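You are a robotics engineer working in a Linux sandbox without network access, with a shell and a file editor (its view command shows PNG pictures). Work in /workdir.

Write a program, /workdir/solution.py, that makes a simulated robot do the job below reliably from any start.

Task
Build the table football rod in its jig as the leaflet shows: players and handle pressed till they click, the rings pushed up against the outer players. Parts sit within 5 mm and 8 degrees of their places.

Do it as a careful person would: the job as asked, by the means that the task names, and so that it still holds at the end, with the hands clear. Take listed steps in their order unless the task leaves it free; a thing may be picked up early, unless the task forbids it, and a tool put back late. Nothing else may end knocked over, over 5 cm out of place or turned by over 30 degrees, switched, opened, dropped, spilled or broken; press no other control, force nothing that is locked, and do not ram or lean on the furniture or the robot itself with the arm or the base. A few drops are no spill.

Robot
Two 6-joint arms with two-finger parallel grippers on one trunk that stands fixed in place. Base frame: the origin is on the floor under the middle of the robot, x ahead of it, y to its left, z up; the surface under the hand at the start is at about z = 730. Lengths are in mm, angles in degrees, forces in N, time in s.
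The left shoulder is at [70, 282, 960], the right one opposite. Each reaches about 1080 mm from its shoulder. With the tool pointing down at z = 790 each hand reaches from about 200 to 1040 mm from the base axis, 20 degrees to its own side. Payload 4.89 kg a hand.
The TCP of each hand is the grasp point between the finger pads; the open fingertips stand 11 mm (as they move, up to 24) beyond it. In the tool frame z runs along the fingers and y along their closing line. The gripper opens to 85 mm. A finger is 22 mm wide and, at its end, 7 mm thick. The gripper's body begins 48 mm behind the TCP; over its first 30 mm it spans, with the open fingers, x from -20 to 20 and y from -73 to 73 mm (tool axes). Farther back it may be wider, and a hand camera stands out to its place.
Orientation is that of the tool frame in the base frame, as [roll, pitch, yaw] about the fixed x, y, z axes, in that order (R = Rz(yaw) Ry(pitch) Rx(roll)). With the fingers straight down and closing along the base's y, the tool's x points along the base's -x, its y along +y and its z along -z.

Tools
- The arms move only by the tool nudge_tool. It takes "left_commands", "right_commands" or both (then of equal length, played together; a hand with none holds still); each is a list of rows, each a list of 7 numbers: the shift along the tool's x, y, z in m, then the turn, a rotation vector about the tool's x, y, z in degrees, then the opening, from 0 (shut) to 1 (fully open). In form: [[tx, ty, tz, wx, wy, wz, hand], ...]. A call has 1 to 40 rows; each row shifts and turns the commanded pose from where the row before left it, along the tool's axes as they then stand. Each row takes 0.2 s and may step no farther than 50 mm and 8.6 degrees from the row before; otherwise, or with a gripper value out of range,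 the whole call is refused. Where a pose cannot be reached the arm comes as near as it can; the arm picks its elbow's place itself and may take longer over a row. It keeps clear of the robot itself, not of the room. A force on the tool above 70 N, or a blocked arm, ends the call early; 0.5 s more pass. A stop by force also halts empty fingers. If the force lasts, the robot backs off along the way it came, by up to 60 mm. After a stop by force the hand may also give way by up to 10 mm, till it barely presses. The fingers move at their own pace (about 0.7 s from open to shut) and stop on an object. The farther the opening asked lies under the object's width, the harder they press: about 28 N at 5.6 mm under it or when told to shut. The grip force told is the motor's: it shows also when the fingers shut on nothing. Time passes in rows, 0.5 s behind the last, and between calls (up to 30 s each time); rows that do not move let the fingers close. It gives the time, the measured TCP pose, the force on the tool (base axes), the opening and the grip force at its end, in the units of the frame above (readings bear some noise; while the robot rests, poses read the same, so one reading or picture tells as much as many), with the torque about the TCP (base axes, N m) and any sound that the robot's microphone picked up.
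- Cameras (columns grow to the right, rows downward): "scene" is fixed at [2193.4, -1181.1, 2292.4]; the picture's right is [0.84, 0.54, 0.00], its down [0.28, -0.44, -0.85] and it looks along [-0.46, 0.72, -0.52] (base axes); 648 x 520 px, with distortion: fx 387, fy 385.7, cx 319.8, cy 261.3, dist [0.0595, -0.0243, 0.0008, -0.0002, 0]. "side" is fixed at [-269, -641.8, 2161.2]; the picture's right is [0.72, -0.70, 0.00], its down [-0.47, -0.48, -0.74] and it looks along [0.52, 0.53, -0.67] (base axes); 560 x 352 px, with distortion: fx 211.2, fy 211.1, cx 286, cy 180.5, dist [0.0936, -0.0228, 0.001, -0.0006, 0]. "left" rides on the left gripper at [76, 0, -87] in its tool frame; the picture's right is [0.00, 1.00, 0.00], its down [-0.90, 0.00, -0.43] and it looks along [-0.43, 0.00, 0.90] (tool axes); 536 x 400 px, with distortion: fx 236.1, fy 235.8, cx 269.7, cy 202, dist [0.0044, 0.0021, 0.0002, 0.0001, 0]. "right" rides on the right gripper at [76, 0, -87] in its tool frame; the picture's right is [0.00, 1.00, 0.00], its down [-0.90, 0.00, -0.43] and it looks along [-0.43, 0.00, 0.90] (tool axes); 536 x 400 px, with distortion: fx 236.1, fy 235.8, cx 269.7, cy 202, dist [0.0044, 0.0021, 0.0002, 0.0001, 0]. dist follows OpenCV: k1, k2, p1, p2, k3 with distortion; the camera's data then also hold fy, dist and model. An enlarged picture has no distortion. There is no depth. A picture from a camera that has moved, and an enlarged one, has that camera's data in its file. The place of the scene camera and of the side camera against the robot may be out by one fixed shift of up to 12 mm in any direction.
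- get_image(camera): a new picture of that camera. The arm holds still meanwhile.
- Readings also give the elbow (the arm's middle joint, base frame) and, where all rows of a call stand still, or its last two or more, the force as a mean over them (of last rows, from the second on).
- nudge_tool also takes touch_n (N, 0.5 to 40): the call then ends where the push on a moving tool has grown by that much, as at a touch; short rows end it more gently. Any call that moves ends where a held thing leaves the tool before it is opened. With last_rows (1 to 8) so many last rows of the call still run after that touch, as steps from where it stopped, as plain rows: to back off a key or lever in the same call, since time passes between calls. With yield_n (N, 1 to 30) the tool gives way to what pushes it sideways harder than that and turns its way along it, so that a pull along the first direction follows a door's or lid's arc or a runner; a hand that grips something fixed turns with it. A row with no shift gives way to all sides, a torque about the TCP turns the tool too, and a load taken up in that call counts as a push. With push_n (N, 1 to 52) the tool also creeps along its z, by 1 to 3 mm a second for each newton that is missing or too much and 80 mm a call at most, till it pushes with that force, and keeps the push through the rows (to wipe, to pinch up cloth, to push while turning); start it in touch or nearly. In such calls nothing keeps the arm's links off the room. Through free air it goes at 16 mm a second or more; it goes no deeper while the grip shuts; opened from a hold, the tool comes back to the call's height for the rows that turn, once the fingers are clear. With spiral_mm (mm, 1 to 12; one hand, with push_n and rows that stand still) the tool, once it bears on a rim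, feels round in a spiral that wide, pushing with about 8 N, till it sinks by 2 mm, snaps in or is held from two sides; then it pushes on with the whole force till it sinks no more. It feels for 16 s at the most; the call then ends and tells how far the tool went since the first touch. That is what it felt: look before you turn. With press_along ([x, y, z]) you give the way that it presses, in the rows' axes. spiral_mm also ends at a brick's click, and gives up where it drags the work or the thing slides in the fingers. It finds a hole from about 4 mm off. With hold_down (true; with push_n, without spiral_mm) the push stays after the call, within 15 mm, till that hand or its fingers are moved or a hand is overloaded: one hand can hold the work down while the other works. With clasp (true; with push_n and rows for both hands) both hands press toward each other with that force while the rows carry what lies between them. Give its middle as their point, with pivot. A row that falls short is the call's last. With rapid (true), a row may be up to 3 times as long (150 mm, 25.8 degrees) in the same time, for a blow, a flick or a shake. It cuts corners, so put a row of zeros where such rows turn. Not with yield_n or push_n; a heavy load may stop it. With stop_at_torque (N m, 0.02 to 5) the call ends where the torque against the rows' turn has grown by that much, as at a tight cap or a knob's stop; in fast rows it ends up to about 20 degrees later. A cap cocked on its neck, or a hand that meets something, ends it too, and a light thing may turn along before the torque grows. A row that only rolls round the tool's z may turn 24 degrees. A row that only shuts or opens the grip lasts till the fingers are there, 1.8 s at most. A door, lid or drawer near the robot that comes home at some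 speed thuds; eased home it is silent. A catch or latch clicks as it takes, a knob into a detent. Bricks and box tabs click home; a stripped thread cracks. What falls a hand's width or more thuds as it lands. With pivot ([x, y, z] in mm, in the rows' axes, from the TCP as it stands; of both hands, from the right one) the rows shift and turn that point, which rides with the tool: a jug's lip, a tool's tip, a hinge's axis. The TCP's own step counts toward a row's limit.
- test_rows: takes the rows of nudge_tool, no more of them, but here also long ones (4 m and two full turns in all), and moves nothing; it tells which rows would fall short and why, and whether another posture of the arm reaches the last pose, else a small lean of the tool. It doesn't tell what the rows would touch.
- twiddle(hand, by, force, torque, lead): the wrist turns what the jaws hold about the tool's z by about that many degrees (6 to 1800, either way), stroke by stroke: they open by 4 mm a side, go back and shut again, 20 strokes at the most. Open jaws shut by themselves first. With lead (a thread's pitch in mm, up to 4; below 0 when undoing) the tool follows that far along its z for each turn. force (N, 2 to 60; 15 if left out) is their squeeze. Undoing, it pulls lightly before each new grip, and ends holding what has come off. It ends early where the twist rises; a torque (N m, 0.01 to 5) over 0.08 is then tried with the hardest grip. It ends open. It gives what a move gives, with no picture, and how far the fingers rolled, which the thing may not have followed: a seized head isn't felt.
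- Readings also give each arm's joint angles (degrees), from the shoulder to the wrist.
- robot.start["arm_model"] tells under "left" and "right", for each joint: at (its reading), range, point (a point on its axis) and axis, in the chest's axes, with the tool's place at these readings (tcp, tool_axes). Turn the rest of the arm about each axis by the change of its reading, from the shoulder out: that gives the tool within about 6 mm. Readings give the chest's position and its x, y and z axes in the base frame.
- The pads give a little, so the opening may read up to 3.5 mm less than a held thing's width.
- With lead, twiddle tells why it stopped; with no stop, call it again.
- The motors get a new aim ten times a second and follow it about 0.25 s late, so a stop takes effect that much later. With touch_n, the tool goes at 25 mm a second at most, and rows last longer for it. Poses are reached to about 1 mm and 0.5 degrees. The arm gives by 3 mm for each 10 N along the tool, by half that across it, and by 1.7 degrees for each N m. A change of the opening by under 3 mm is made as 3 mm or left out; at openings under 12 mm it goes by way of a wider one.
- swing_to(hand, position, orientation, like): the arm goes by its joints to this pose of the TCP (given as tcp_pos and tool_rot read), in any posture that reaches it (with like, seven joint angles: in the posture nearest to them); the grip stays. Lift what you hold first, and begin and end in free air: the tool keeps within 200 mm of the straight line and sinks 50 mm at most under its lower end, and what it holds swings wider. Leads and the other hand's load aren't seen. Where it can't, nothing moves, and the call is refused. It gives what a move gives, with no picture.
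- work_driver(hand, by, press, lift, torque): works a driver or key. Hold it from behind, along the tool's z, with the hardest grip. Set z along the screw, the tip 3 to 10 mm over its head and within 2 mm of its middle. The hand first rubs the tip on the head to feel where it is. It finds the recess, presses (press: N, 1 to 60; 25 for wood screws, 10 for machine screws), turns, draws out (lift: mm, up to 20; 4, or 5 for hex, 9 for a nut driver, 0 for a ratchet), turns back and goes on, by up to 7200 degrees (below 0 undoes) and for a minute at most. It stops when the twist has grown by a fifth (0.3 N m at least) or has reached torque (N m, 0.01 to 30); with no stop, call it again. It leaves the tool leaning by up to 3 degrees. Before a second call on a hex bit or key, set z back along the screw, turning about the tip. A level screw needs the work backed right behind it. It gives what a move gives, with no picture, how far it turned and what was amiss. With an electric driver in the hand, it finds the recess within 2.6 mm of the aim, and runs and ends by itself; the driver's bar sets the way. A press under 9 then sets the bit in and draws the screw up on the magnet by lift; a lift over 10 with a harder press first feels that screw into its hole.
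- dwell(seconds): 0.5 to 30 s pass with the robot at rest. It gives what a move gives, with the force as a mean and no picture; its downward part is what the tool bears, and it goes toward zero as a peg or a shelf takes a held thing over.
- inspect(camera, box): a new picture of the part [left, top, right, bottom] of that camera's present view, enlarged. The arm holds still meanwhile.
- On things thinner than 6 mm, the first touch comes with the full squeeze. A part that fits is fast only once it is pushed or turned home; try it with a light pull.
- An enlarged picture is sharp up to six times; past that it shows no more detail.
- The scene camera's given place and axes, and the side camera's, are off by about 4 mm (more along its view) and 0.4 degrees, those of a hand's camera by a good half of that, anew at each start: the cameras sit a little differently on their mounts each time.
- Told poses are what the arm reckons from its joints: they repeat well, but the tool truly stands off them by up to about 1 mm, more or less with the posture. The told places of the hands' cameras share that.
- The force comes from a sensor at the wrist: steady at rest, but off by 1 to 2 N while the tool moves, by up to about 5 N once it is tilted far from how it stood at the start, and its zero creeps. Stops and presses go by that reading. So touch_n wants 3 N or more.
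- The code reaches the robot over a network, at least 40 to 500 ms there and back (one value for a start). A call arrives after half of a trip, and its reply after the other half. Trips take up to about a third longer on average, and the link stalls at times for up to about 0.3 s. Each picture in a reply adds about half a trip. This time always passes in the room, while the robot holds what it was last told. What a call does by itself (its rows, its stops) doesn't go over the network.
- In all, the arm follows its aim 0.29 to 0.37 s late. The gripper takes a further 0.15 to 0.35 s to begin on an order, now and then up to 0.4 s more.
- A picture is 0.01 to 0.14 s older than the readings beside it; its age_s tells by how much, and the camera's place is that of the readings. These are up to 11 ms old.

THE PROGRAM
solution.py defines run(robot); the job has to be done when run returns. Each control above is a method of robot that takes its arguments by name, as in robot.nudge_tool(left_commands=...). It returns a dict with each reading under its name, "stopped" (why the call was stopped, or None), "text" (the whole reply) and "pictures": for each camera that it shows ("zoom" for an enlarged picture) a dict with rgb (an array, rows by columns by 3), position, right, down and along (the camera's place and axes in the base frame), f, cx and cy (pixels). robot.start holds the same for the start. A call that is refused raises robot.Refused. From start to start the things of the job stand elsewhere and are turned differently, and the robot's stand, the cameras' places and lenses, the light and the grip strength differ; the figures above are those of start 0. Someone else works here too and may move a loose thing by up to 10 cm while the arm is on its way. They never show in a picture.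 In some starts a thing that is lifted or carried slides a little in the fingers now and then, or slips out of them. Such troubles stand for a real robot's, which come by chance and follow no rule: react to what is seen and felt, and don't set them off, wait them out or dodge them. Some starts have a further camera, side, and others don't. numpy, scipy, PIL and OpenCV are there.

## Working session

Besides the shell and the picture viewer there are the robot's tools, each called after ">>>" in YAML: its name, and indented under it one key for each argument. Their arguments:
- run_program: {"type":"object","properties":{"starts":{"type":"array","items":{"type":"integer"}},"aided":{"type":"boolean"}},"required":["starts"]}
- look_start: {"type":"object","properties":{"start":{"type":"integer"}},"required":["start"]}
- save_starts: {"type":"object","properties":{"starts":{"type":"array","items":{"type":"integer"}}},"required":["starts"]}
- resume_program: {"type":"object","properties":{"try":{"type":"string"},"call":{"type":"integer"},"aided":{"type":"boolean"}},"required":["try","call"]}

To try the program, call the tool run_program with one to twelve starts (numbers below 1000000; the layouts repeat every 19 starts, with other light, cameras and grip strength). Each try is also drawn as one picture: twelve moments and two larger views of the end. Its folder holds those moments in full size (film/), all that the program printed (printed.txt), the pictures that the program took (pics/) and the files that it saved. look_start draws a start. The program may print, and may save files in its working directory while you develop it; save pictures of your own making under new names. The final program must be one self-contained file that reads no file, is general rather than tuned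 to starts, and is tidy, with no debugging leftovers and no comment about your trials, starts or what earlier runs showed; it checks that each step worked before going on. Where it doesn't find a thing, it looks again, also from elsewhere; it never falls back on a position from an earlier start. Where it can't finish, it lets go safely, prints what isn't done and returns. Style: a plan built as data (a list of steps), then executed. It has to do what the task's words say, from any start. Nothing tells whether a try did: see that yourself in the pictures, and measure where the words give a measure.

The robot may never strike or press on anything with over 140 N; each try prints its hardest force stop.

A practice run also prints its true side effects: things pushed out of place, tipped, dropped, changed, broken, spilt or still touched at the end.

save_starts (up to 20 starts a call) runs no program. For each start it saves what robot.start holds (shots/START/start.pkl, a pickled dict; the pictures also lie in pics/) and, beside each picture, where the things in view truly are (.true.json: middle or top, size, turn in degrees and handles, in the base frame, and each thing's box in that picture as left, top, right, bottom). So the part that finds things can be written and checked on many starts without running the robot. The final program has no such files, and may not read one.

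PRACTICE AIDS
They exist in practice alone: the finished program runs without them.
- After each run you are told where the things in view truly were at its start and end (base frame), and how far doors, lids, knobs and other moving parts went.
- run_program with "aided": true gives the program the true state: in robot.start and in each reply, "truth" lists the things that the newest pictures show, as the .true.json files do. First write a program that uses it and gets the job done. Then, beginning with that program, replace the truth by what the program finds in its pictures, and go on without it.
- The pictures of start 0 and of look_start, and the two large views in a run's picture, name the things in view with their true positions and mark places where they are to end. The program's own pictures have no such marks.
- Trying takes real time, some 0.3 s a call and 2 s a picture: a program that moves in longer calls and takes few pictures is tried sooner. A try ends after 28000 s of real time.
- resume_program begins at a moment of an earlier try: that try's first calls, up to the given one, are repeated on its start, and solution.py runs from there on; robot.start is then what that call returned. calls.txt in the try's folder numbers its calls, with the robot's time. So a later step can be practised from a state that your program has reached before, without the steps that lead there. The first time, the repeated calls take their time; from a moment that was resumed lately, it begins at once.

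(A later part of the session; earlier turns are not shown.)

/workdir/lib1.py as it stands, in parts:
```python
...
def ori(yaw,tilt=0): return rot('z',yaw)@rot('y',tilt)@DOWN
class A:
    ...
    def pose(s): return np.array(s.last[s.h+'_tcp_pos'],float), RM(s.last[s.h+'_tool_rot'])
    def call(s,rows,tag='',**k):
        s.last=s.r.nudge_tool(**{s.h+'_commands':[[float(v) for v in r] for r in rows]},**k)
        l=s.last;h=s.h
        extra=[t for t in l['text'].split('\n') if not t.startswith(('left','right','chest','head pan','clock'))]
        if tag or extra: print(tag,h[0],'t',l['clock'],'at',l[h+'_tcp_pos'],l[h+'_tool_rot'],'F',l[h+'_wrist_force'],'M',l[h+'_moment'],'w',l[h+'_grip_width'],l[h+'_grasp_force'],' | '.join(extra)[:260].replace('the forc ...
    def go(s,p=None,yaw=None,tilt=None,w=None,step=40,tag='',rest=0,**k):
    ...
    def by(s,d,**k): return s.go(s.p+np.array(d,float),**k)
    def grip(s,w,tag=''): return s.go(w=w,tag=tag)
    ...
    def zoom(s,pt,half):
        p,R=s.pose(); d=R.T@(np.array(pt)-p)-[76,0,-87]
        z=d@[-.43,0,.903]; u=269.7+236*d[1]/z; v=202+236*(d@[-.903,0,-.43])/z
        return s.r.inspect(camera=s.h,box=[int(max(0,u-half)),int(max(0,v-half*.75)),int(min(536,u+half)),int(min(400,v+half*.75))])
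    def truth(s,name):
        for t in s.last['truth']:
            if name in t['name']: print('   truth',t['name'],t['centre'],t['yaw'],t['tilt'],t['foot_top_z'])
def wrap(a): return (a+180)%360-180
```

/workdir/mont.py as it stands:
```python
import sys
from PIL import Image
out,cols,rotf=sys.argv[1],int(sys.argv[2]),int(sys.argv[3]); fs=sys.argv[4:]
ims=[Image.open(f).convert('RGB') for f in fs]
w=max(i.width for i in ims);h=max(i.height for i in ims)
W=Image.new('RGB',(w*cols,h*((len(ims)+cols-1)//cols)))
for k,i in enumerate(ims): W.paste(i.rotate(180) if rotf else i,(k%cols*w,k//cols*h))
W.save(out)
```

```bash
cd /workdir; d=$(ls -d runs/* | tail -1); head -26 $d/printed.txt | cut -c1-400
```

```text
x r t 2.4 at [450.4, -399.8, 899.4] [179.8, 0.1, 179.9] F [-0.1, 0.1, -0.2] M [-0.02, -0.04, -0.01] w 85.2 0.0 
[ 325.  -477.   755.5] 101 0 None right hand would fall short: row 2 (row 2: the arm would meet the robot's body; short by 22.0 mm and 0.0 degrees; no clear posture reaches the last pose from here; it does with the tool turned by [3.0, -15.0, 0.0] degrees about the base axes)
{'stopped': None, 'right hand would fall short': "row 2 (row 2: the arm would meet the robot's body; short by 22.0 mm and 0.0 degrees; no clear posture reaches the last pose from here; it does with the tool turned by [3.0, -15.0, 0.0] degrees about the base axes)", 'pictures': {}}
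[ 325.  -477.   755.5] 0 0 None right hand would fall short: row 2 (row 2: the arm would meet the robot's body; short by 22.0 mm and 0.0 degrees; no clear posture reaches the last pose from here; it does with the tool turned by [-11.0, 11.0, 0.0] degrees about the base axes)
[ 325.  -477.   755.5] -79 0 None right hand would fall short: row 2 (row 2: the arm would meet the robot's body; short by 22.0 mm and 0.0 degrees; no clear posture reaches the last pose from here; it does with the tool turned by [-3.0, 15.0, 0.0] degrees about the base axes)
[ 325.  -477.   755.5] 170 0 None right hand would fall short: row 1, 2 (row 1: joint 6 at its end (1 is at the shoulder); short by 30.0 mm and 31.0 degrees; no clear posture reaches the last pose from here; it does with the tool turned by [15.0, -3.0, 0.0] degrees about the base axes)
[ 270.  -520.   755.5] 0 0 None right hand would fall short: row 1, 2 (row 1: the arm would meet the robot's body; short by 20.0 mm and 0.0 degrees; another posture of the arm reaches the last pose)
[ 270.  -420.   755.5] 0 0 None right hand would fall short: row 1, 2 (row 1: the arm would meet the robot's body; short by 31.0 mm and 0.0 degrees; another posture of the arm reaches the last pose)
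[ 270.  -300.   755.5] 0 0 None right hand would fall short: row 1, 2 (row 1: the arm would meet the robot's body; short by 10.0 mm and 0.0 degrees; another posture of the arm reaches the last pose)
[ 270.  -200.   755.5] 0 0 None every row is in reach
[ 300.  -520.   755.5] 0 0 None right hand would fall short: row 2 (row 2: the arm would meet the robot's body; short by 53.0 mm and 0.0 degrees; no clear posture reaches the last pose from here; it does with the tool turned by [-15.0, 0.0, 0.0] degrees about the base axes)
[ 300.  -420.   755.5] 0 0 None right hand would fall short: row 1, 2 (row 1: the arm would meet the robot's body; short by 8.0 mm and 0.0 degrees; another posture of the arm reaches the last pose)
[ 300.  -300.   755.5] 0 0 None right hand would fall short: row 2 (row 2: the arm would meet the robot's body; short by 32.0 mm and 0.0 degrees; no clear posture reaches the last pose from here; it does with the tool turned by [-15.0, 0.0, 0.0] degrees about the base axes)
[ 300.  -200.   755.5] 0 0 None every row is in reach
[ 330.  -520.   755.5] 0 0 None every row is in reach
[ 330.  -420.   755.5] 0 0 None right hand would fall short: row 2 (row 2: the arm would meet the robot's body; short by 26.0 mm and 0.0 degrees; no clear posture reaches the last pose from here; it does with the tool turned by [-11.0, 11.0, 0.0] degrees about the base axes)
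[ 330.  -300.   755.5] 0 0 None every row is in reach
[ 330.  -200.   755.5] 0 0 None every row is in reach
[ 360.  -520.   755.5] 0 0 None every row is in reach
[ 360.  -420.   755.5] 0 0 None every row is in reach
[ 360.  -300.   755.5] 0 0 None every row is in reach
[ 360.  -200.   755.5] 0 0 None every row is in reach
[ 273.  -308.   755.5] -46 0 [0, 5, 0] right hand would fall short: row 2 (row 2: the arm would meet the robot's body; short by 47.0 mm and 0.0 degrees; no clear posture reaches the last pose from here; it does with the tool turned by [-10.0, 11.0, 1.0] degrees about the base axes)
[ 273.  -308.   755.5] -46 0 [0, -5, 0] right hand would fall short: row 1, 2 (row 1: the arm would meet the robot's body; short by 37.0 mm and 8.0 degrees; another posture of the arm reaches the last pose)
[ 273.  -308.   755.5] -46 0 [0, 10, 0] every row is in reach
[ 273.  -308.   755.5] -46 0 [0, -10, 0] right hand would fall short: row 1, 2 (row 1: the arm would meet the robot's body; short by 56.0 mm and 13.0 degrees; another posture of the arm reaches the last pose)
```

```bash
cd /workdir; cat lib1.py > solution.py; cat >> solution.py <<'EOF'
def run(robot):
    L,Rr=A(robot,'left'),A(robot,'right')
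    T=robot.start['truth']
    rod=[t for t in T if t['name']=='football rod'][0]['centre']
    J=np.array([rod[0]-175.2,rod[1]+40])
    def probe(a,xy,z,offs,n=5):
        best=None
        for o in offs:
            a.go([xy[0]+o[0],xy[1]+o[1],z+10])
            a.go([xy[0]+o[0],xy[1]+o[1],z-5],step=2,touch_n=n)
            p=a.pose()[0]; print('  probe',o,np.round(p-[*xy,z],1),a.last[a.h+'_moment'])
            a.go([xy[0]+o[0],xy[1]+o[1],z+10])
    def shell(a,t,ny,front,offs=()):
        hd=wrap(t['yaw']+90); u=np.array([np.cos(np.radians(hd)),np.sin(np.radians(hd))])
        g=np.array(t['centre'][:2])-12.5*u
        a.go([*g,830],hd,w=46)
        a.go([*g,755.5],step=10,touch_n=8)
        a.grip(0)
        a.by([0,0,70],step=20)
        a.go([J[0]-12.5,ny,825],0)
        z=786.5+(14 if front else 0)
        probe(a,[J[0]-12.5,ny],z,offs)
        a.go([J[0]-12.5,ny,z+14])
        a.go([J[0]-12.5,ny,z-4],step=2,touch_n=5,tag='set')
        if front:
            a.by([0,0,-8],step=1,touch_n=10,tag='set2')
        a.grip(40)
        a.by([0,0,50],step=20)
        if front:
            a.go([J[0]+13,ny,830],w=0); a.go(rest=3)
            a.by([0,0,-30],step=2,touch_n=5,tag='touch')
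            for i in range(4):
                a.by([0,0,-3],step=1,rest=2,tag='press')
            a.by([0,0,50],step=20)
            a.grip(40)
        a.zoom([J[0],ny,775],100)
    B=sorted([t for t in T if 'back' in t['name']],key=lambda t:-t['centre'][1])
    F=sorted([t for t in T if 'front' in t['name']],key=lambda t:-t['centre'][1])
    X=[(d,0) for d in (-1.5,-1,-.5,.5,1,1.5)]; Y=[(0,d) for d in (-2,-1.5,-1,-.5,.5,1,1.5,2)]
    shell(L,B[0],J[1]+190,0,X+Y); L.go([450,400,950],0)
    shell(Rr,B[1],J[1],0); shell(Rr,B[2],J[1]-190,0)
    a=Rr
    a.truth('back')
    a.go([rod[0],rod[1]-12,850],90,w=36)
    a.go([rod[0],rod[1]-12,772],step=10,touch_n=8,tag='down')
    a.grip(0,'grip'); a.by([0,0,60],step=10,tag='up',rest=2)
    a.go([J[0]+20,rod[1]-12,832],step=20,tag='over');
    a.go([J[0]+20,rod[1]-12,805],step=10,tag='over');
    probe(a,[J[0]+20,rod[1]-12],789,Y,6)
    a.go([J[0]+20,rod[1]-12,800],step=10,tag='over');
    a.go([J[0]+20,rod[1]-12,780],step=2,touch_n=8,tag='set'); a.go(rest=2,tag='rest')
    a.grip(36); a.by([0,0,50]); a.zoom([J[0]+20,J[1],775],70)
    a.truth('rod')
    shell(Rr,F[1],J[1],1); Rr.go([400,-700,1000],0)
    shell(L,F[0],J[1]+190,1,X+Y);  shell(L,F[2],J[1]-190,1); L.go([450,400,950],0)
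EOF
```

```text
(no output)
```

>>> run_program:
  starts: [1]
  aided: true

```text
start 1: the program ran to its end; ended at 343 s after 213 calls; force stops 0; side effects: none; picture: runs/010_start1/film.png
truly, at the start (base frame, mm): player back shell middle [395.0, 318.0, 739.0], turned -118.0 degrees; player back shell middle [344.0, -220.0, 739.0], turned -4.0 degrees; player back shell middle [558.0, -427.0, 739.0], turned 103.0 degrees; football rod middle [631.0, -80.0, 758.0], turned 0.0 degrees; spacer middle [572.0, 74.0, 749.0], turned 0.0 degrees; buffer middle [572.0, -74.0, 751.0], turned 91.0 degrees; spacer middle [572.0, 149.0, 749.0], turned 0.0 degrees; buffer middle [572.0, -139.0, 751.0], turned -90.0 degrees; bearing middle [572.0, 5.0, 753.0], turned 180.0 degrees; player front shell middle [325.0, 133.0, 737.0], turned 11.0 degrees; player front shell middle [307.0, -75.0, 737.0], turned -1.0 degrees; player front shell middle [323.0, -465.0, 737.0], turned 11.0 degrees; rod handle middle [572.0, -255.0, 750.0], turned -2.0 degrees; leaflet middle [770.0, -185.0, 863.0], turned -92.0 degrees
truly, at the end (base frame, mm): player back shell middle [456.0, 150.0, 770.0], turned -89.0 degrees; player back shell middle [456.0, -38.0, 772.0], turned -88.0 degrees; player back shell middle [456.0, -231.0, 770.0], turned -90.0 degrees; football rod middle [474.0, -82.0, 782.0], turned 13.0 degrees; spacer middle [572.0, 74.0, 749.0], turned 0.0 degrees; buffer middle [572.0, -74.0, 751.0], turned 91.0 degrees; spacer middle [572.0, 149.0, 749.0], turned 0.0 degrees; buffer middle [572.0, -139.0, 751.0], turned -90.0 degrees; bearing middle [572.0, 5.0, 753.0], turned 180.0 degrees; player front shell middle [454.0, 117.0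, 760.0], turned -89.0 degrees; player front shell middle [454.0, -48.0, 788.0], turned -90.0 degrees; player front shell middle [323.0, -465.0, 737.0], turned 11.0 degrees; rod handle middle [572.0, -255.0, 750.0], turned -2.0 degrees; wash nozzle middle [430.0, -890.0, 746.0], turned -90.0 degrees; wash nozzle middle [370.0, -890.0, 746.0], turned -90.0 degrees; wash nozzle middle [490.0, -890.0, 746.0], turned -90.0 degrees
 25.0 stopped in row 8 (left hand): touch
  probe (0, 1) [-0.2  0.8  0.4] [0.0, -0.03, 0.03]
 l t 271.8 at [443.7, 151.0, 801.0] [-179.9, 0.1, 180.0] F [0.2, -0.3, 1.7] M [-0.03, 0.0, 0.02] w 27.9 24.7 stopped in row 8 (left hand): touch
  probe (0, 1.5) [0.4 1.  0.5] [-0.03, 0.0, 0.02]
 l t 275.6 at [443.0, 152.3, 803.7] [-179.9, 0.1, 180.0] F [0.0, -0.4, 1.4] M [0.04, -0.02, 0.04] w 27.9 24.9 stopped in row 6 (left hand): touch
  probe (0, 2) [-0.3  2.3  3.2] [0.04, -0.02, 0.04]
set l t 280.1 at [443.4, 150.3, 801.1] [-179.9, 0.1, 180.0] F [-0.2, -0.3, 1.8] M [0.01, -0.08, 0.03] w 27.9 24.9 stopped in row 9 (left hand): touch
set2 l t 282.1 at [443.6, 150.2, 800.9] [-179.9, 0.3, -179.9] F [0.3, -0.1, 2.3] M [-0.03, 0.0, 0.02] w 27.9 25.0 stopped in row 7 (left hand): touch
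touch l t 290.7 at [469.6, 150.5, 816.9] [-179.9, 0.1, -179.9] F [0.1, -0.3, 1.3] M [0.0, -0.04, 0.04] w 0.0 18.4 stopped in row 10 (left hand): touch
press l t 292.5 at [469.2, 150.6, 816.8] [-179.9, 0.2, -179.9] F [1.6, 0.0, 7.4] M [0.0, -0.04, 0.03] w 0.0 18.9 
press l t 294.3 at [469.2, 150.5, 816.6] [-179.9, 0.3, -179.9] F [0.0, 1.1, 15.4] M [-0.06, 0.04, 0.01] w 0.0 18.8 
press l t 296.1 at [469.4, 150.4, 816.5] [-179.8, 0.3, -179.9] F [-1.3, 1.7, 23.3] M [-0.04, 0.14, 0.0] w 0.0 14.6 
press l t 297.9 at [469.6, 150.1, 816.4] [-179.8, 0.3, -179.9] F [-2.8, 2.4, 31.0] M [-0.05, 0.18, 0.0] w 0.0 15.2 
resync [ 8.41488756 41.67033979  0.7       ]
resync [ 8.61488756 41.67033979 75.3       ]
resync [ 23.5 -14.1   0.4]
resync [ 1.4  2.5 -0.1]
set l t 316.6 at [444.5, -229.5, 802.4] [179.9, -0.2, 173.2] F [0.0, -0.6, 1.7] M [-0.05, 0.01, 0.04] w 0.0 20.7 stopped in row 10 (left hand): touch
set2 l t 318.7 at [444.5, -229.4, 802.4] [179.9, -0.2, 173.2] F [0.1, -0.2, 1.8] M [-0.02, -0.01, 0.03] w 0.0 19.7 stopped in row 7 (left hand): touch
resync [ 0.2 -2.3  0. ]
touch l t 328.5 at [469.5, -233.2, 806.8] [179.8, -0.2, 173.3] F [0.2, -0.1, 2.0] M [0.01, 0.01, 0.04] w 0.0 20.0 stopped in row 15 (left hand): touch
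press l t 330.3 at [469.5, -233.3, 806.6] [179.9, -0.1, 173.3] F [-0.6, 1.2, 7.2] M [0.02, 0.03, 0.05] w 0.0 19.9 
press l t 332.1 at [469.7, -233.3, 806.5] [179.8, 0.0, 173.3] F [-1.8, 2.7, 13.2] M [0.1, 0.02, 0.09] w 0.0 20.1 
press l t 333.9 at [469.7, -233.2, 806.3] [179.8, 0.2, 173.3] F [-1.2, 3.6, 19.0] M [0.15, -0.05, 0.08] w 0.0 20.4 
press l t 335.7 at [469.6, -233.3, 806.2] [179.8, 0.3, 173.4] F [-2.4, 5.1, 24.9] M [0.2, -0.04, 0.09] w 0.0 19.7 
resync [73.6 -3.   0.4]
```

```bash
cd /workdir; d=$(ls -d runs/* | tail -1); head -52 $d/printed.txt | cut -c1-200 ; python3 mont.py v/a.png 4 1 $(ls $d/pics/*.png | tail -n +5)
```

```text
 l t 13.6 at [440.7, 150.3, 790.6] [179.9, 0.1, -180.0] F [0.2, -0.1, 0.2] M [0.0, 0.02, 0.02] w 27.9 25.1 stopped in row 5 (left hand): touch
  probe (-1.5, 0) [-2.6  0.3  4.1] [0.0, 0.02, 0.02]
 l t 17.3 at [441.9, 150.0, 790.6] [-180.0, 0.1, -180.0] F [0.1, -0.2, 0.2] M [-0.01, 0.02, 0.02] w 27.9 25.0 stopped in row 5 (left hand): touch
  probe (-1, 0) [-1.4  0.   4.1] [-0.01, 0.02, 0.02]
 l t 21.0 at [442.3, 150.0, 790.7] [179.9, 0.1, -180.0] F [0.1, -0.3, 0.3] M [0.01, 0.0, 0.03] w 27.9 24.8 stopped in row 6 (left hand): touch
  probe (-0.5, 0) [-1.   0.   4.2] [0.01, 0.0, 0.03]
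 l t 25.1 at [443.7, 150.4, 786.5] [-180.0, 0.1, -180.0] F [0.0, -0.2, 0.4] M [-0.01, -0.03, 0.02] w 27.9 24.1 stopped in row 8 (left hand): touch
  probe (0.5, 0) [0.4 0.4 0. ] [-0.01, -0.03, 0.02]
 l t 29.2 at [443.8, 150.4, 786.5] [179.9, 0.1, -180.0] F [0.2, -0.3, 0.5] M [0.02, -0.01, 0.02] w 27.9 24.4 stopped in row 8 (left hand): touch
  probe (1, 0) [0.5 0.4 0. ] [0.02, -0.01, 0.02]
 l t 33.1 at [444.5, 150.2, 791.0] [179.9, 0.4, -180.0] F [0.1, -0.1, -0.3] M [0.01, 0.01, 0.01] w 27.9 24.6 stopped in row 6 (left hand): touch
  probe (1.5, 0) [1.2 0.2 4.5] [0.01, 0.01, 0.01]
 l t 36.9 at [443.2, 148.2, 791.3] [180.0, 0.2, 180.0] F [0.3, -0.4, 0.4] M [0.02, -0.01, 0.01] w 27.9 24.8 stopped in row 6 (left hand): touch
  probe (0, -2) [-0.1 -1.8  4.8] [0.02, -0.01, 0.01]
 l t 40.5 at [443.2, 148.7, 791.3] [180.0, 0.2, 180.0] F [0.0, -0.2, 0.0] M [-0.01, -0.03, 0.01] w 27.9 24.7 stopped in row 5 (left hand): touch
  probe (0, -1.5) [-0.1 -1.3  4.8] [-0.01, -0.03, 0.01]
 l t 44.6 at [442.9, 149.3, 786.7] [180.0, 0.2, 180.0] F [0.3, -0.5, 0.4] M [0.04, 0.02, 0.01] w 27.9 24.3 stopped in row 8 (left hand): touch
  probe (0, -1) [-0.4 -0.7  0.2] [0.04, 0.02, 0.01]
 l t 48.7 at [443.0, 149.9, 786.6] [180.0, 0.2, 180.0] F [0.2, -0.5, 1.3] M [0.05, 0.0, 0.01] w 27.9 25.1 stopped in row 8 (left hand): touch
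  probe (0, -0.5) [-0.3 -0.1  0.1] [0.05, 0.0, 0.01]
 l t 52.4 at [443.1, 150.8, 791.2] [180.0, 0.2, 180.0] F [-0.1, -0.4, 0.6] M [0.03, -0.07, 0.01] w 27.9 24.3 stopped in row 6 (left hand): touch
  probe (0, 0.5) [-0.2  0.8  4.7] [0.03, -0.07, 0.01]
 l t 56.2 at [443.4, 151.0, 791.0] [180.0, 0.2, 180.0] F [0.0, -0.1, 0.4] M [0.0, -0.05, 0.02] w 27.9 24.3 stopped in row 6 (left hand): touch
  probe (0, 1) [0.1 1.  4.5] [0.0, -0.05, 0.02]
 l t 59.9 at [443.5, 151.7, 791.3] [180.0, 0.2, 180.0] F [0.3, -0.3, 0.6] M [0.01, -0.02, 0.01] w 27.9 24.6 stopped in row 6 (left hand): touch
  probe (0, 1.5) [0.2 1.7 4.8] [0.01, -0.02, 0.01]
 l t 63.6 at [443.4, 151.9, 791.4] [180.0, 0.2, 180.0] F [0.4, -0.3, 0.7] M [0.01, -0.01, 0.02] w 27.9 25.5 stopped in row 6 (left hand): touch
  probe (0, 2) [0.1 1.9 4.9] [0.01, -0.01, 0.02]
set l t 68.2 at [443.5, 149.9, 786.5] [180.0, 0.2, 180.0] F [0.3, 0.0, 0.9] M [-0.05, 0.01, 0.02] w 27.9 25.1 stopped in row 9 (left hand): touch
set r t 89.8 at [444.6, -39.1, 791.9] [179.8, 0.2, -179.9] F [0.5, -0.1, 1.8] M [0.06, -0.12, 0.0] w 27.9 24.4 stopped in row 8 (right hand): touch
set r t 114.3 at [443.5, -229.8, 791.4] [180.0, 0.2, 179.7] F [0.1, -0.4, 0.8] M [0.1, 0.01, -0.01] w 27.9 24.5 stopped in row 8 (right hand): touch
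   truth player back shell [456.0, 150.0, 770.0] -90.0 0 [761.0, 779.0]
   truth player back shell [457.0, -38.0, 772.0] -88.0 5 [757.0, 786.0]
   truth player back shell [456.0, -229.0, 772.0] -91.0 3 [760.0, 784.0]
down r t 124.3 at [631.2, -92.1, 772.0] [179.9, 0.2, -90.0] F [-0.1, -0.4, 0.0] M [0.06, -0.05, 0.01] w 36.0 0.1 
grip r t 125.7 at [632.0, -92.2, 771.8] [-180.0, 0.2, -90.0] F [2.5, -0.8, 0.0] M [0.1, -0.08, 0.01] w 15.6 24.6 
up r t 128.1 at [631.2, -92.2, 831.9] [179.9, 0.1, -90.0] F [-0.4, -0.1, -4.5] M [-0.01, -0.07, -0.02] w 15.6 24.5 
over r t 130.5 at [476.0, -91.4, 831.5] [179.9, 0.1, -90.0] F [-0.2, -0.4, -3.0] M [0.03, -0.05, -0.01] w 15.6 24.4 
over r t 131.8 at [476.2, -92.0, 804.6] [179.9, 0.1, -90.0] F [-0.1, -0.1, -3.0] M [-0.02, -0.05, -0.01] w 15.6 24.0 
 r t 134.4 at [476.3, -93.9, 796.0] [179.9, 0.4, -90.0] F [0.2, 0.1, -0.8] M [0.08, -0.03, 0.01] w 15.6 24.2 stopped in row 5 (right hand): touch
  probe (0, -2) [ 0.5 -1.9  7. ] [0.08, -0.03, 0.01]
 r t 138.0 at [476.3, -93.3, 795.6] [179.9, 0.5, -90.0] F [-0.7, -0.5, -2.5] M [0.08, -0.06, -0.01] w 15.6 24.7 stopped in row 5 (right hand): touch
  probe (0, -1.5) [ 0.5 -1.3  6.6] [0.08, -0.06, -0.01]
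 r t 141.6 at [476.2, -92.9, 795.5] [179.9, 0.4, -89.9] F [-0.5, 0.2, -1.7] M [-0.01, -0.05, 0.0] w 15.6 24.9 stopped in row 5 (right hand): touch
  probe (0, -1) [ 0.4 -0.9  6.5] [-0.01, -0.05, 0.0]
 r t 145.5 at [476.3, -92.3, 795.4] [179.9, 0.4, -89.9] F [-0.1, -0.3, -2.2] M [0.05, -0.04, 0.01] w 15.6 24.3 stopped in row 5 (right hand): touch
  probe (0, -0.5) [ 0.5 -0.3  6.4] [0.05, -0.04, 0.01]
 r t 149.1 at [476.1, -90.8, 795.5] [179.9, 0.4, -89.9] F [0.3, 0.1, -2.4] M [0.02, 0.03, 0.02] w 15.6 24.5 stopped in row 5 (right hand): touch
  probe (0, 0.5) [0.3 1.2 6.5] [0.02, 0.03, 0.02]
 r t 152.8 at [476.3, -91.0, 795.3] [179.9, 0.4, -89.9] F [0.2, 0.3, -2.7] M [-0.02, 0.01, 0.0] w 15.6 24.5 stopped in row 5 (right hand): touch
  probe (0, 1) [0.5 1.  6.3] [-0.02, 0.01, 0.0]
 r t 156.4 at [476.3, -90.5, 795.6] [179.9, 0.4, -89.9] F [-0.3, -0.3, -1.6] M [0.06, -0.06, 0.01] w 15.6 25.6 stopped in row 5 (right hand): touch
```

```bash
cd /workdir; d=$(ls -d runs/* | tail -1); tail -n +53 $d/printed.txt | grep -v "^ [lr] t.*touch$" | head -40| cut -c1-330
```

```text
  probe (0, 1.5) [0.5 1.5 6.6] [0.06, -0.06, 0.01]
  probe (0, 2) [0.4 2.2 6.6] [0.0, -0.02, 0.0]
over r t 162.0 at [475.6, -91.8, 799.6] [179.9, 0.3, -89.9] F [-0.1, -0.1, -3.9] M [-0.02, -0.05, -0.03] w 15.6 25.0 
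set r t 163.8 at [476.2, -91.7, 795.3] [179.9, 0.4, -89.9] F [-0.1, -0.2, -1.7] M [0.03, -0.02, 0.01] w 15.6 24.6 stopped in row 6 (right hand): touch
rest r t 165.2 at [476.2, -91.7, 795.4] [179.9, 0.4, -89.9] F [-0.4, 0.1, -2.6] M [-0.03, -0.03, 0.01] w 15.6 24.6 
   truth football rod [475.0, -80.0, 782.0] 16.0 93 [757.0, 808.0]
   truth rod handle [572.0, -255.0, 750.0] -2.0 90 [734.0, 766.0]
set r t 182.3 at [444.3, -39.7, 815.6] [179.8, 0.4, -180.0] F [-0.1, -0.4, 1.6] M [0.11, -0.08, -0.01] w 27.9 24.7 stopped in row 3 (right hand): touch
set2 r t 184.4 at [444.0, -39.9, 814.7] [179.6, 0.8, 180.0] F [-0.6, -0.4, 1.1] M [0.11, -0.09, -0.01] w 27.9 25.0 stopped in row 7 (right hand): touch
touch r t 191.4 at [470.2, -40.0, 827.7] [180.0, 0.3, -180.0] F [0.1, 0.1, 1.2] M [-0.04, -0.01, -0.01] w 0.0 18.9 stopped in row 4 (right hand): touch
press r t 193.2 at [470.0, -39.7, 827.3] [179.9, 0.4, 179.9] F [0.8, -0.4, 5.8] M [0.03, -0.05, -0.04] w 0.0 18.7 
press r t 195.0 at [470.2, -39.5, 826.5] [179.9, 0.7, 179.9] F [1.8, -0.9, 10.4] M [0.03, -0.12, -0.07] w 0.0 18.3 
press r t 196.8 at [470.3, -39.5, 826.0] [179.7, 0.6, 179.9] F [-0.2, 0.1, 16.6] M [0.08, -0.08, -0.04] w 0.0 19.0 
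press r t 198.6 at [470.4, -39.2, 825.6] [179.7, 0.7, 179.9] F [-1.0, -1.0, 22.7] M [0.09, -0.06, -0.04] w 0.0 19.1 
  probe (-1.5, 0) [-1.4  0.3  3.5] [0.0, -0.04, 0.03]
  probe (-1, 0) [-1.   0.3  0.7] [0.01, -0.01, 0.03]
  probe (-0.5, 0) [-0.4  0.2  0.7] [0.06, 0.01, 0.04]
  probe (0.5, 0) [0.6 0.1 0.7] [-0.01, -0.04, 0.04]
  probe (1, 0) [0.9 0.5 0.4] [0.02, -0.05, 0.04]
  probe (1.5, 0) [1.2 0.2 2.3] [-0.01, -0.03, 0.02]
  probe (0, -2) [ 0.  -1.8  3.4] [0.03, -0.03, 0.03]
  probe (0, -1.5) [ 0.  -1.6  3.3] [0.01, -0.05, 0.02]
  probe (0, -1) [ 0.5 -0.6  0.6] [0.05, -0.06, 0.04]
  probe (0, -0.5) [-0.4 -0.6  0.6] [-0.03, 0.03, 0.04]
  probe (0, 0.5) [0.2 0.6 0.5] [0.01, 0.0, 0.02]
  probe (0, 1) [-0.2  0.8  0.4] [0.0, -0.03, 0.03]
  probe (0, 1.5) [0.4 1.  0.5] [-0.03, 0.0, 0.02]
  probe (0, 2) [-0.3  2.3  3.2] [0.04, -0.02, 0.04]
set l t 280.1 at [443.4, 150.3, 801.1] [-179.9, 0.1, 180.0] F [-0.2, -0.3, 1.8] M [0.01, -0.08, 0.03] w 27.9 24.9 stopped in row 9 (left hand): touch
set2 l t 282.1 at [443.6, 150.2, 800.9] [-179.9, 0.3, -179.9] F [0.3, -0.1, 2.3] M [-0.03, 0.0, 0.02] w 27.9 25.0 stopped in row 7 (left hand): touch
touch l t 290.7 at [469.6, 150.5, 816.9] [-179.9, 0.1, -179.9] F [0.1, -0.3, 1.3] M [0.0, -0.04, 0.04] w 0.0 18.4 stopped in row 10 (left hand): touch
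press l t 292.5 at [469.2, 150.6, 816.8] [-179.9, 0.2, -179.9] F [1.6, 0.0, 7.4] M [0.0, -0.04, 0.03] w 0.0 18.9 
press l t 294.3 at [469.2, 150.5, 816.6] [-179.9, 0.3, -179.9] F [0.0, 1.1, 15.4] M [-0.06, 0.04, 0.01] w 0.0 18.8 
press l t 296.1 at [469.4, 150.4, 816.5] [-179.8, 0.3, -179.9] F [-1.3, 1.7, 23.3] M [-0.04, 0.14, 0.0] w 0.0 14.6 
press l t 297.9 at [469.6, 150.1, 816.4] [-179.8, 0.3, -179.9] F [-2.8, 2.4, 31.0] M [-0.05, 0.18, 0.0] w 0.0 15.2 
resync [ 8.41488756 41.67033979  0.7       ]
resync [ 8.61488756 41.67033979 75.3       ]
resync [ 23.5 -14.1   0.4]
resync [ 1.4  2.5 -0.1]
set l t 316.6 at [444.5, -229.5, 802.4] [179.9, -0.2, 173.2] F [0.0, -0.6, 1.7] M [-0.05, 0.01, 0.04] w 0.0 20.7 stopped in row 10 (left hand): touch
```

View /workdir/runs/010_start1/film.png

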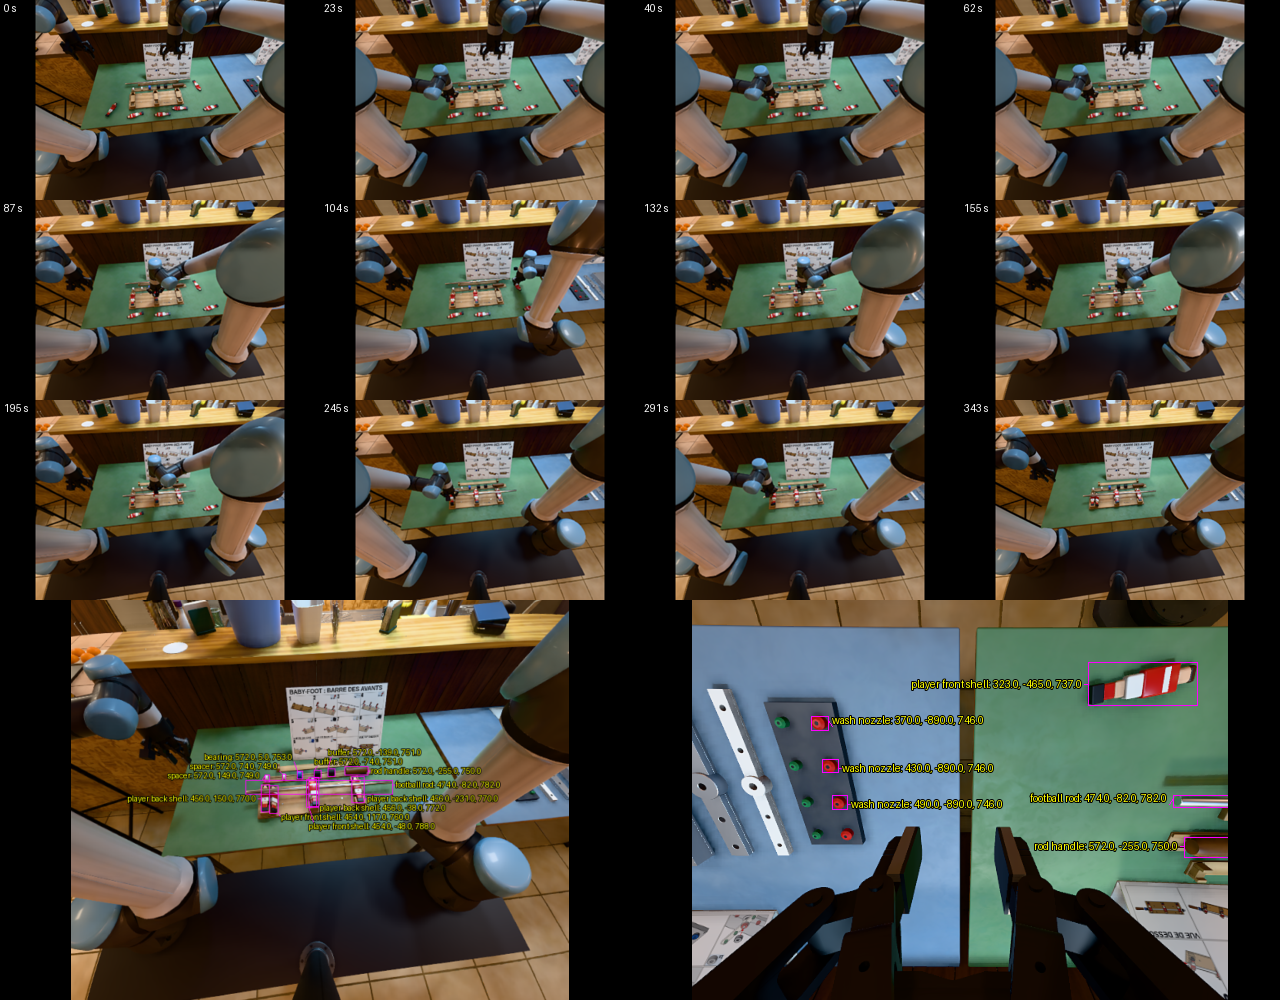

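```bash
cd /workdir; cat lib1.py > solution.py; cat >> solution.py <<'EOF'
def run(robot):
    a=A(robot,'right')
    a.go([450,-400,900],0,tag='x')
    def test(p,yaw,tilt=0,lean=None):
        R=ori(yaw,tilt)
        if lean is not None: R=Rot.from_rotvec(np.radians(lean)).as_matrix()@R
        p=np.array(p,float); up=p+[0,0,70]
        rows=[[*(a.R.T@(up-a.p)/1000),*Rot.from_matrix(a.R.T@R).as_rotvec(degrees=True),.5],[*(R.T@(p-up)/1000),0,0,0,.5]]
        r=robot.test_rows(right_commands=[[float(v) for v in x] for x in rows])
        return 'every row' in r['text']
    for p in ([325,-477],[265,-300],[290,-520],[310,-330],[280,-420]):
        print(p)
        for yaw in (0,30,60,90,120,-30,-60):
            print('  yaw',yaw,' '.join(f"{t}:{'Y' if test([*p,756],yaw,t) else '.'}" for t in (-35,-25,-15,15,25,35)))
EOF
```

```text
(no output)
```

>>> run_program:
  starts: [1]
  aided: true

```text
start 1: the program ran to its end; ended at 24 s after 211 calls; force stops 0; side effects: none; picture: runs/011_start1/film.png
truly, at the start (base frame, mm): player back shell middle [395.0, 318.0, 739.0], turned -118.0 degrees; player back shell middle [344.0, -220.0, 739.0], turned -4.0 degrees; player back shell middle [558.0, -427.0, 739.0], turned 103.0 degrees; football rod middle [631.0, -80.0, 758.0], turned 0.0 degrees; spacer middle [572.0, 74.0, 749.0], turned 0.0 degrees; buffer middle [572.0, -74.0, 751.0], turned 91.0 degrees; spacer middle [572.0, 149.0, 749.0], turned 0.0 degrees; buffer middle [572.0, -139.0, 751.0], turned -90.0 degrees; bearing middle [572.0, 5.0, 753.0], turned 180.0 degrees; player front shell middle [325.0, 133.0, 737.0], turned 11.0 degrees; player front shell middle [307.0, -75.0, 737.0], turned -1.0 degrees; player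 front shell middle [323.0, -465.0, 737.0], turned 11.0 degrees; rod handle middle [572.0, -255.0, 750.0], turned -2.0 degrees; leaflet middle [770.0, -185.0, 863.0], turned -92.0 degrees
truly, at the end (base frame, mm): player back shell middle [395.0, 318.0, 739.0], turned -118.0 degrees; player back shell middle [344.0, -220.0, 739.0], turned -4.0 degrees; player back shell middle [558.0, -427.0, 739.0], turned 103.0 degrees; football rod middle [631.0, -80.0, 758.0], turned 0.0 degrees; spacer middle [572.0, 74.0, 749.0], turned 0.0 degrees; buffer middle [572.0, -74.0, 751.0], turned 91.0 degrees; spacer middle [572.0, 149.0, 749.0], turned 0.0 degrees; buffer middle [572.0, -139.0, 751.0], turned -90.0 degrees; bearing middle [572.0, 5.0, 753.0], turned 180.0 degrees; player front shell middle [325.0, 133.0, 737.0], turned 11.0 degrees; player front shell middle [307.0, -75.0, 737.0], turned -1.0 degrees; player front shell middle [323.0, -465.0, 737.0], turned 11.0 degrees; rod handle middle [572.0, -255.0, 750.0], turned -2.0 degrees; leaflet middle [770.0, -185.0, 863.0], turned -92.0 degrees
x r t 2.4 at [450.5, -400.0, 899.4] [179.8, 0.1, 179.9] F [-0.3, -0.2, -0.5] M [0.02, -0.06, -0.02] w 85.2 0.0 
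[325, -477]
  yaw 0 -35:. -25:. -15:. 15:Y 25:Y 35:Y
  yaw 30 -35:. -25:. -15:. 15:Y 25:Y 35:Y
  yaw 60 -35:. -25:. -15:. 15:Y 25:Y 35:Y
  yaw 90 -35:Y -25:Y -15:Y 15:. 25:. 35:.
  yaw 120 -35:Y -25:Y -15:Y 15:. 25:. 35:.
  yaw -30 -35:. -25:. -15:. 15:Y 25:Y 35:Y
  yaw -60 -35:. -25:. -15:. 15:Y 25:Y 35:Y
[265, -300]
  yaw 0 -35:. -25:. -15:. 15:Y 25:Y 35:Y
  yaw 30 -35:. -25:. -15:. 15:Y 25:Y 35:Y
  yaw 60 -35:. -25:. -15:. 15:Y 25:Y 35:Y
  yaw 90 -35:. -25:. -15:. 15:. 25:Y 35:Y
  yaw 120 -35:Y -25:. -15:. 15:. 25:. 35:.
  yaw -30 -35:. -25:. -15:. 15:Y 25:Y 35:Y
  yaw -60 -35:. -25:. -15:. 15:. 25:. 35:Y
[290, -520]
  yaw 0 -35:. -25:. -15:. 15:Y 25:Y 35:Y
  yaw 30 -35:. -25:. -15:. 15:Y 25:Y 35:Y
  yaw 60 -35:Y -25:. -15:. 15:. 25:. 35:Y
  yaw 90 -35:Y -25:Y -15:Y 15:. 25:. 35:.
  yaw 120 -35:. -25:. -15:. 15:. 25:. 35:.
  yaw -30 -35:. -25:. -15:. 15:Y 25:Y 35:Y
  yaw -60 -35:. -25:. -15:. 15:Y 25:Y 35:Y
[310, -330]
  yaw 0 -35:. -25:. -15:. 15:Y 25:Y 35:Y
  yaw 30 -35:. -25:. -15:. 15:Y 25:Y 35:Y
  yaw 60 -35:. -25:. -15:. 15:Y 25:Y 35:Y
  yaw 90 -35:. -25:. -15:. 15:Y 25:Y 35:Y
  yaw 120 -35:Y -25:Y -15:Y 15:. 25:. 35:.
  yaw -30 -35:. -25:. -15:. 15:Y 25:Y 35:Y
  yaw -60 -35:. -25:. -15:. 15:Y 25:Y 35:Y
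[280, -420]
  yaw 0 -35:. -25:. -15:. 15:Y 25:Y 35:Y
  yaw 30 -35:. -25:. -15:. 15:Y 25:Y 35:Y
  yaw 60 -35:. -25:. -15:. 15:. 25:Y 35:Y
  yaw 90 -35:. -25:. -15:. 15:. 25:. 35:.
  yaw 120 -35:Y -25:Y -15:. 15:. 25:. 35:.
  yaw -30 -35:. -25:. -15:. 15:Y 25:Y 35:Y
  yaw -60 -35:. -25:. -15:. 15:. 25:Y 35:Y
```

```bash
cd /workdir; cat >> lib1.py <<'EOF'
def settle(a,p,n=3):
    p=np.array(p,float)
    a.go(p)
    for i in range(n):
        e=p-a.pose()[0]
        if np.abs(e[:2]).max()<0.3 and abs(e[2])<.5: break
        a.by(e*0.8)
RING=[(0,0)]+[(r*np.cos(t),r*np.sin(t)) for r,n in ((1.1,6),(2.2,10)) for t in np.arange(n)*2*np.pi/n]
def seat(a,p,n=5,offs=RING,tol=1.8):
    for o in offs:
        q=np.array(p,float)+[*o,0]
        settle(a,q+[0,0,7])
        a.by([0,0,-12],step=2,touch_n=n)
        d=a.pose()[0]-p; print('  seat',np.round(o,1),np.round(d,1))
        if d[2]<tol: return True
        a.by([0,0,4])
    return False
EOF
sed -i "s/if tag or extra: print/extra=[t for t in extra if tag or 'changed by as much' not in t]\n        if tag or extra: print/" lib1.py
cat > stage1.py <<'EOF'
def stage1(robot,L,Rr):
    T=robot.start['truth']
    rod=[t for t in T if t['name']=='football rod'][0]['centre']
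    J=np.array([rod[0]-175.3,rod[1]+40])
    def shell(a,t,ny,front,tilt=0):
        hd=wrap(t['yaw']+90); u=np.array([np.cos(np.radians(hd)),np.sin(np.radians(hd))])
        off=ori(0,tilt)@[0,0,-24]; low=11*abs(np.sin(np.radians(tilt)))
        g=np.array(t['centre'][:2])+(-12.5+off[0])*u
        z0=731.5+off[2]+low
        a.go([*g,830],hd,tilt,w=46)
        a.go([*g,z0],step=10,touch_n=8)
        a.grip(0)
        a.by([0,0,70],step=20)
        a.go([J[0]-12.5+off[0],ny,825],0)
        z=z0+31+(14 if front else 0)
        seat(a,[J[0]-12.5+off[0],ny,z])
        a.grip(40)
        a.by([0,0,50],step=20)
        if front:
            a.go([J[0]+13,ny,830],0,0,w=0); a.go(rest=3)
            a.by([0,0,-30],step=2,touch_n=5,tag='touch')
            for i in range(4):
                a.by([0,0,-3],step=1,rest=2,tag='press')
            a.by([0,0,50],step=20)
            a.grip(40)
        a.zoom([J[0],ny,775],100)
    B=sorted([t for t in T if 'back' in t['name']],key=lambda t:-t['centre'][1])
    F=sorted([t for t in T if 'front' in t['name']],key=lambda t:-t['centre'][1])
    shell(L,B[0],J[1]+190,0); L.go([450,400,950],0)
    shell(Rr,B[1],J[1],0); shell(Rr,B[2],J[1]-190,0)
    a=Rr
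    a.truth('back')
    a.go([rod[0],rod[1]-12,850],90,w=36)
    a.go([rod[0],rod[1]-12,772],step=10,touch_n=8)
    a.grip(0); a.by([0,0,60],step=10,rest=2)
    a.go([J[0]+20,rod[1]-12,832],step=20)
    a.go([J[0]+20,rod[1]-12,805],step=10)
    seat(a,[J[0]+20,rod[1]-12,789],6,[(0,d) for d in (0,1,-1,2,-2)])
    a.grip(36); a.by([0,0,50]); a.zoom([J[0]+20,J[1],775],70)
    a.truth('rod')
    shell(Rr,F[1],J[1],1); shell(Rr,F[2],J[1]-190,1,-20); Rr.go([450,-450,950],0)
    shell(L,F[0],J[1]+190,1); L.go([450,400,950],0)
EOF
cat lib1.py stage1.py > solution.py; cat >> solution.py <<'EOF'
def run(robot):
    L,Rr=A(robot,'left'),A(robot,'right')
    stage1(robot,L,Rr)
EOF
```

```text
(no output)
```

>>> run_program:
  starts: [1]
  aided: true

```text
start 1: the program ran to its end; ended at 369 s after 270 calls; force stops 0; side effects: none; picture: runs/012_start1/film.png
truly, at the start (base frame, mm): player back shell middle [395.0, 318.0, 739.0], turned -118.0 degrees; player back shell middle [344.0, -220.0, 739.0], turned -4.0 degrees; player back shell middle [558.0, -427.0, 739.0], turned 103.0 degrees; football rod middle [631.0, -80.0, 758.0], turned 0.0 degrees; spacer middle [572.0, 74.0, 749.0], turned 0.0 degrees; buffer middle [572.0, -74.0, 751.0], turned 91.0 degrees; spacer middle [572.0, 149.0, 749.0], turned 0.0 degrees; buffer middle [572.0, -139.0, 751.0], turned -90.0 degrees; bearing middle [572.0, 5.0, 753.0], turned 180.0 degrees; player front shell middle [325.0, 133.0, 737.0], turned 11.0 degrees; player front shell middle [307.0, -75.0, 737.0], turned -1.0 degrees; player front shell middle [323.0, -465.0, 737.0], turned 11.0 degrees; rod handle middle [572.0, -255.0, 750.0], turned -2.0 degrees; leaflet middle [770.0, -185.0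, 863.0], turned -92.0 degrees
truly, at the end (base frame, mm): player back shell middle [457.0, 151.0, 774.0], turned -89.0 degrees; player back shell middle [457.0, -40.0, 770.0], turned -90.0 degrees; player back shell middle [459.0, -231.0, 773.0], turned -90.0 degrees; football rod middle [476.0, -82.0, 781.0], turned 2.0 degrees; spacer middle [572.0, 74.0, 749.0], turned 0.0 degrees; buffer middle [572.0, -74.0, 751.0], turned 91.0 degrees; spacer middle [572.0, 149.0, 749.0], turned 0.0 degrees; buffer middle [572.0, -139.0, 751.0], turned -90.0 degrees; bearing middle [572.0, 5.0, 753.0], turned 180.0 degrees; player front shell middle [455.0, 151.0, 785.0], turned -89.0 degrees; player front shell middle [456.0, -42.0, 790.0], turned -88.0 degrees; player front shell middle [457.0, -231.0, 785.0], turned -91.0 degrees; rod handle middle [572.0, -255.0, 750.0], turned -2.0 degrees; leaflet middle [770.0, -185.0, 863.0], turned -92.0 degrees
eat [-0.7 -2.1] [-0.4 -1.8  7.2]
  seat [ 0.7 -2.1] [ 0.3 -2.2  7.3]
  seat [ 1.8 -1.3] [ 0.3 -1.3  7.3]
resync [-2.95144712  0.49663369 -0.5       ]
touch r t 249.7 at [469.0, -40.4, 824.0] [178.9, 1.5, -179.6] F [0.4, -0.4, 1.4] M [0.02, -0.01, 0.01] w 0.0 17.7 stopped in row 7 (right hand): touch
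press r t 251.5 at [468.9, -40.2, 823.6] [178.8, 1.7, -179.6] F [0.9, -0.5, 6.1] M [0.03, -0.02, -0.02] w 0.0 18.1 
press r t 253.3 at [468.9, -39.9, 823.1] [178.8, 1.8, -179.6] F [0.7, -1.7, 11.4] M [0.02, -0.07, -0.02] w 0.0 17.9 
press r t 255.1 at [469.0, -39.5, 822.7] [178.8, 2.0, -179.6] F [-2.9, -3.8, 22.5] M [0.02, 0.11, 0.06] w 0.0 17.9 
press r t 256.9 at [469.2, -39.6, 822.7] [178.5, 1.8, -179.6] F [-4.0, -1.4, 26.5] M [0.1, 0.06, -0.02] w 0.0 18.9 
resync [-1.9 -1.1 -0.6]
resync [  4.64863508   0.12801027 -10.6       ]
resync [1.84863508 1.02801027 0.18515552]
resync [-2.1 -1.  -0.4]
resync [-1.59151656  0.9         7.2       ]
  seat [0 0] [ 0.1 -0.3  3.4]
  seat [1.1 0. ] [ 1.3 -0.4  3.2]
  seat [0.6 1. ] [0.5 0.7 4. ]
  seat [-0.5  1. ] [-0.3  0.8  4.2]
  seat [-1.1  0. ] [-0.6  0.   3.9]
  seat [-0.6 -1. ] [-0.4 -1.3  4.1]
  seat [ 0.6 -1. ] [ 0.8 -1.1  1.3]
touch r t 316.1 at [468.9, -229.9, 814.8] [178.8, 1.5, -179.8] F [0.6, -0.3, 0.9] M [0.04, 0.02, 0.03] w 0.0 18.2 stopped in row 11 (right hand): touch
press r t 317.9 at [469.1, -229.8, 814.4] [178.8, 1.5, -179.8] F [-0.8, -0.8, 7.5] M [0.07, 0.04, 0.02] w 0.0 17.7 
press r t 319.7 at [469.3, -229.7, 813.7] [178.9, 1.6, -179.8] F [-0.3, -1.1, 15.3] M [0.02, 0.14, 0.02] w 0.0 14.9 
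press r t 321.5 at [469.5, -229.6, 813.5] [178.9, 1.5, -179.8] F [-1.2, -1.8, 20.3] M [0.02, 0.21, 0.01] w 0.0 15.5 
press r t 323.2 at [469.5, -229.6, 813.0] [178.9, 1.2, -179.8] F [-4.9, -1.3, 29.3] M [-0.02, 0.37, -0.02] w 0.0 15.3 heard: snap
resync [-2.  -2.4 -5.3]
  seat [0 0] [ 0.  -0.6  1.5]
touch l t 356.3 at [469.0, 150.2, 814.2] [-179.8, 0.1, -179.9] F [0.1, 0.3, 2.5] M [-0.04, 0.0, 0.03] w 0.0 18.3 stopped in row 11 (left hand): touch
press l t 358.1 at [469.3, 150.1, 813.7] [-179.8, 0.2, -179.9] F [-0.9, 0.7, 8.6] M [-0.03, 0.01, 0.04] w 0.0 14.7 
press l t 359.9 at [469.3, 150.0, 813.4] [-179.8, 0.4, -179.9] F [-0.8, 1.1, 15.3] M [-0.02, -0.04, 0.03] w 0.0 14.9 
press l t 361.7 at [469.3, 149.9, 812.6] [-179.8, 0.2, -179.9] F [-1.1, 1.6, 21.4] M [0.01, 0.17, 0.0] w 0.0 14.7 heard: snap
press l t 363.5 at [469.5, 149.8, 812.6] [-179.8, 0.2, 180.0] F [-2.8, 2.5, 29.4] M [0.02, 0.22, -0.02] w 0.0 14.7
```

```bash
cd /workdir; d=$(ls -d runs/* | tail -1); head -32 $d/printed.txt | cut -c1-200 ; tail -2 $d/calls.txt; python3 mont.py v/a.png 4 1 $(ls $d/pics/*.png | tail -n 4)
```

```text
  seat [0 0] [-0.3 -0.2  0.3]
  seat [0 0] [0.  0.1 4.5]
  seat [1.1 0. ] [2.  0.  0.6]
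  seat [0 0] [ 0.8 -0.3 -0.2]
   truth player back shell [455.0, 150.0, 770.0] -90.0 0 [761.0, 779.0]
   truth player back shell [456.0, -40.0, 770.0] -90.0 0 [761.0, 779.0]
   truth player back shell [457.0, -230.0, 770.0] -90.0 0 [761.0, 779.0]
  seat [0 0] [0.1 0.2 3.5]
  seat [0 1] [0.6 1.  3.4]
  seat [ 0 -1] [-0.3 -1.6  3.5]
  seat [0 2] [0.4 2.2 3.5]
  seat [ 0 -2] [-0.1 -1.3  3.6]
   truth football rod [475.0, -83.0, 779.0] 10.0 92 [758.0, 801.0]
   truth rod handle [572.0, -255.0, 750.0] -2.0 90 [734.0, 766.0]
  seat [0 0] [0.1 0.4 7.7]
  seat [1.1 0. ] [0.9 0.1 8.1]
  seat [0.6 1. ] [0.6 1.2 8.3]
  seat [-0.5  1. ] [-0.7  0.9  8.1]
  seat [-1.1  0. ] [-0.8  0.2  7.9]
  seat [-0.6 -1. ] [ 0.2 -0.8  8. ]
  seat [ 0.6 -1. ] [ 0.7 -1.1  8.4]
  seat [2.2 0. ] [0.8 0.7 8.4]
resync [-3.2   1.28 -1.3 ]
  seat [1.8 1.3] [1.  1.3 8.4]
  seat [0.7 2.1] [0.7 2.9 8. ]
  seat [-0.7  2.1] [-0.8  2.2  8. ]
  seat [-1.8  1.3] [-1.1  1.4  7.8]
resync [1.1 0.5 1.6]
  seat [-2.2  0. ] [-1.4 -0.2  7.7]
resync [ 2.22 -0.24  0.  ]
  seat [-1.8 -1.3] [-1.5 -1.4  7.2]
  seat [-0.7 -2.1] [-0.4 -1.8  7.2]
269 366.5 s inspect
270 368.7 s nudge_tool
```

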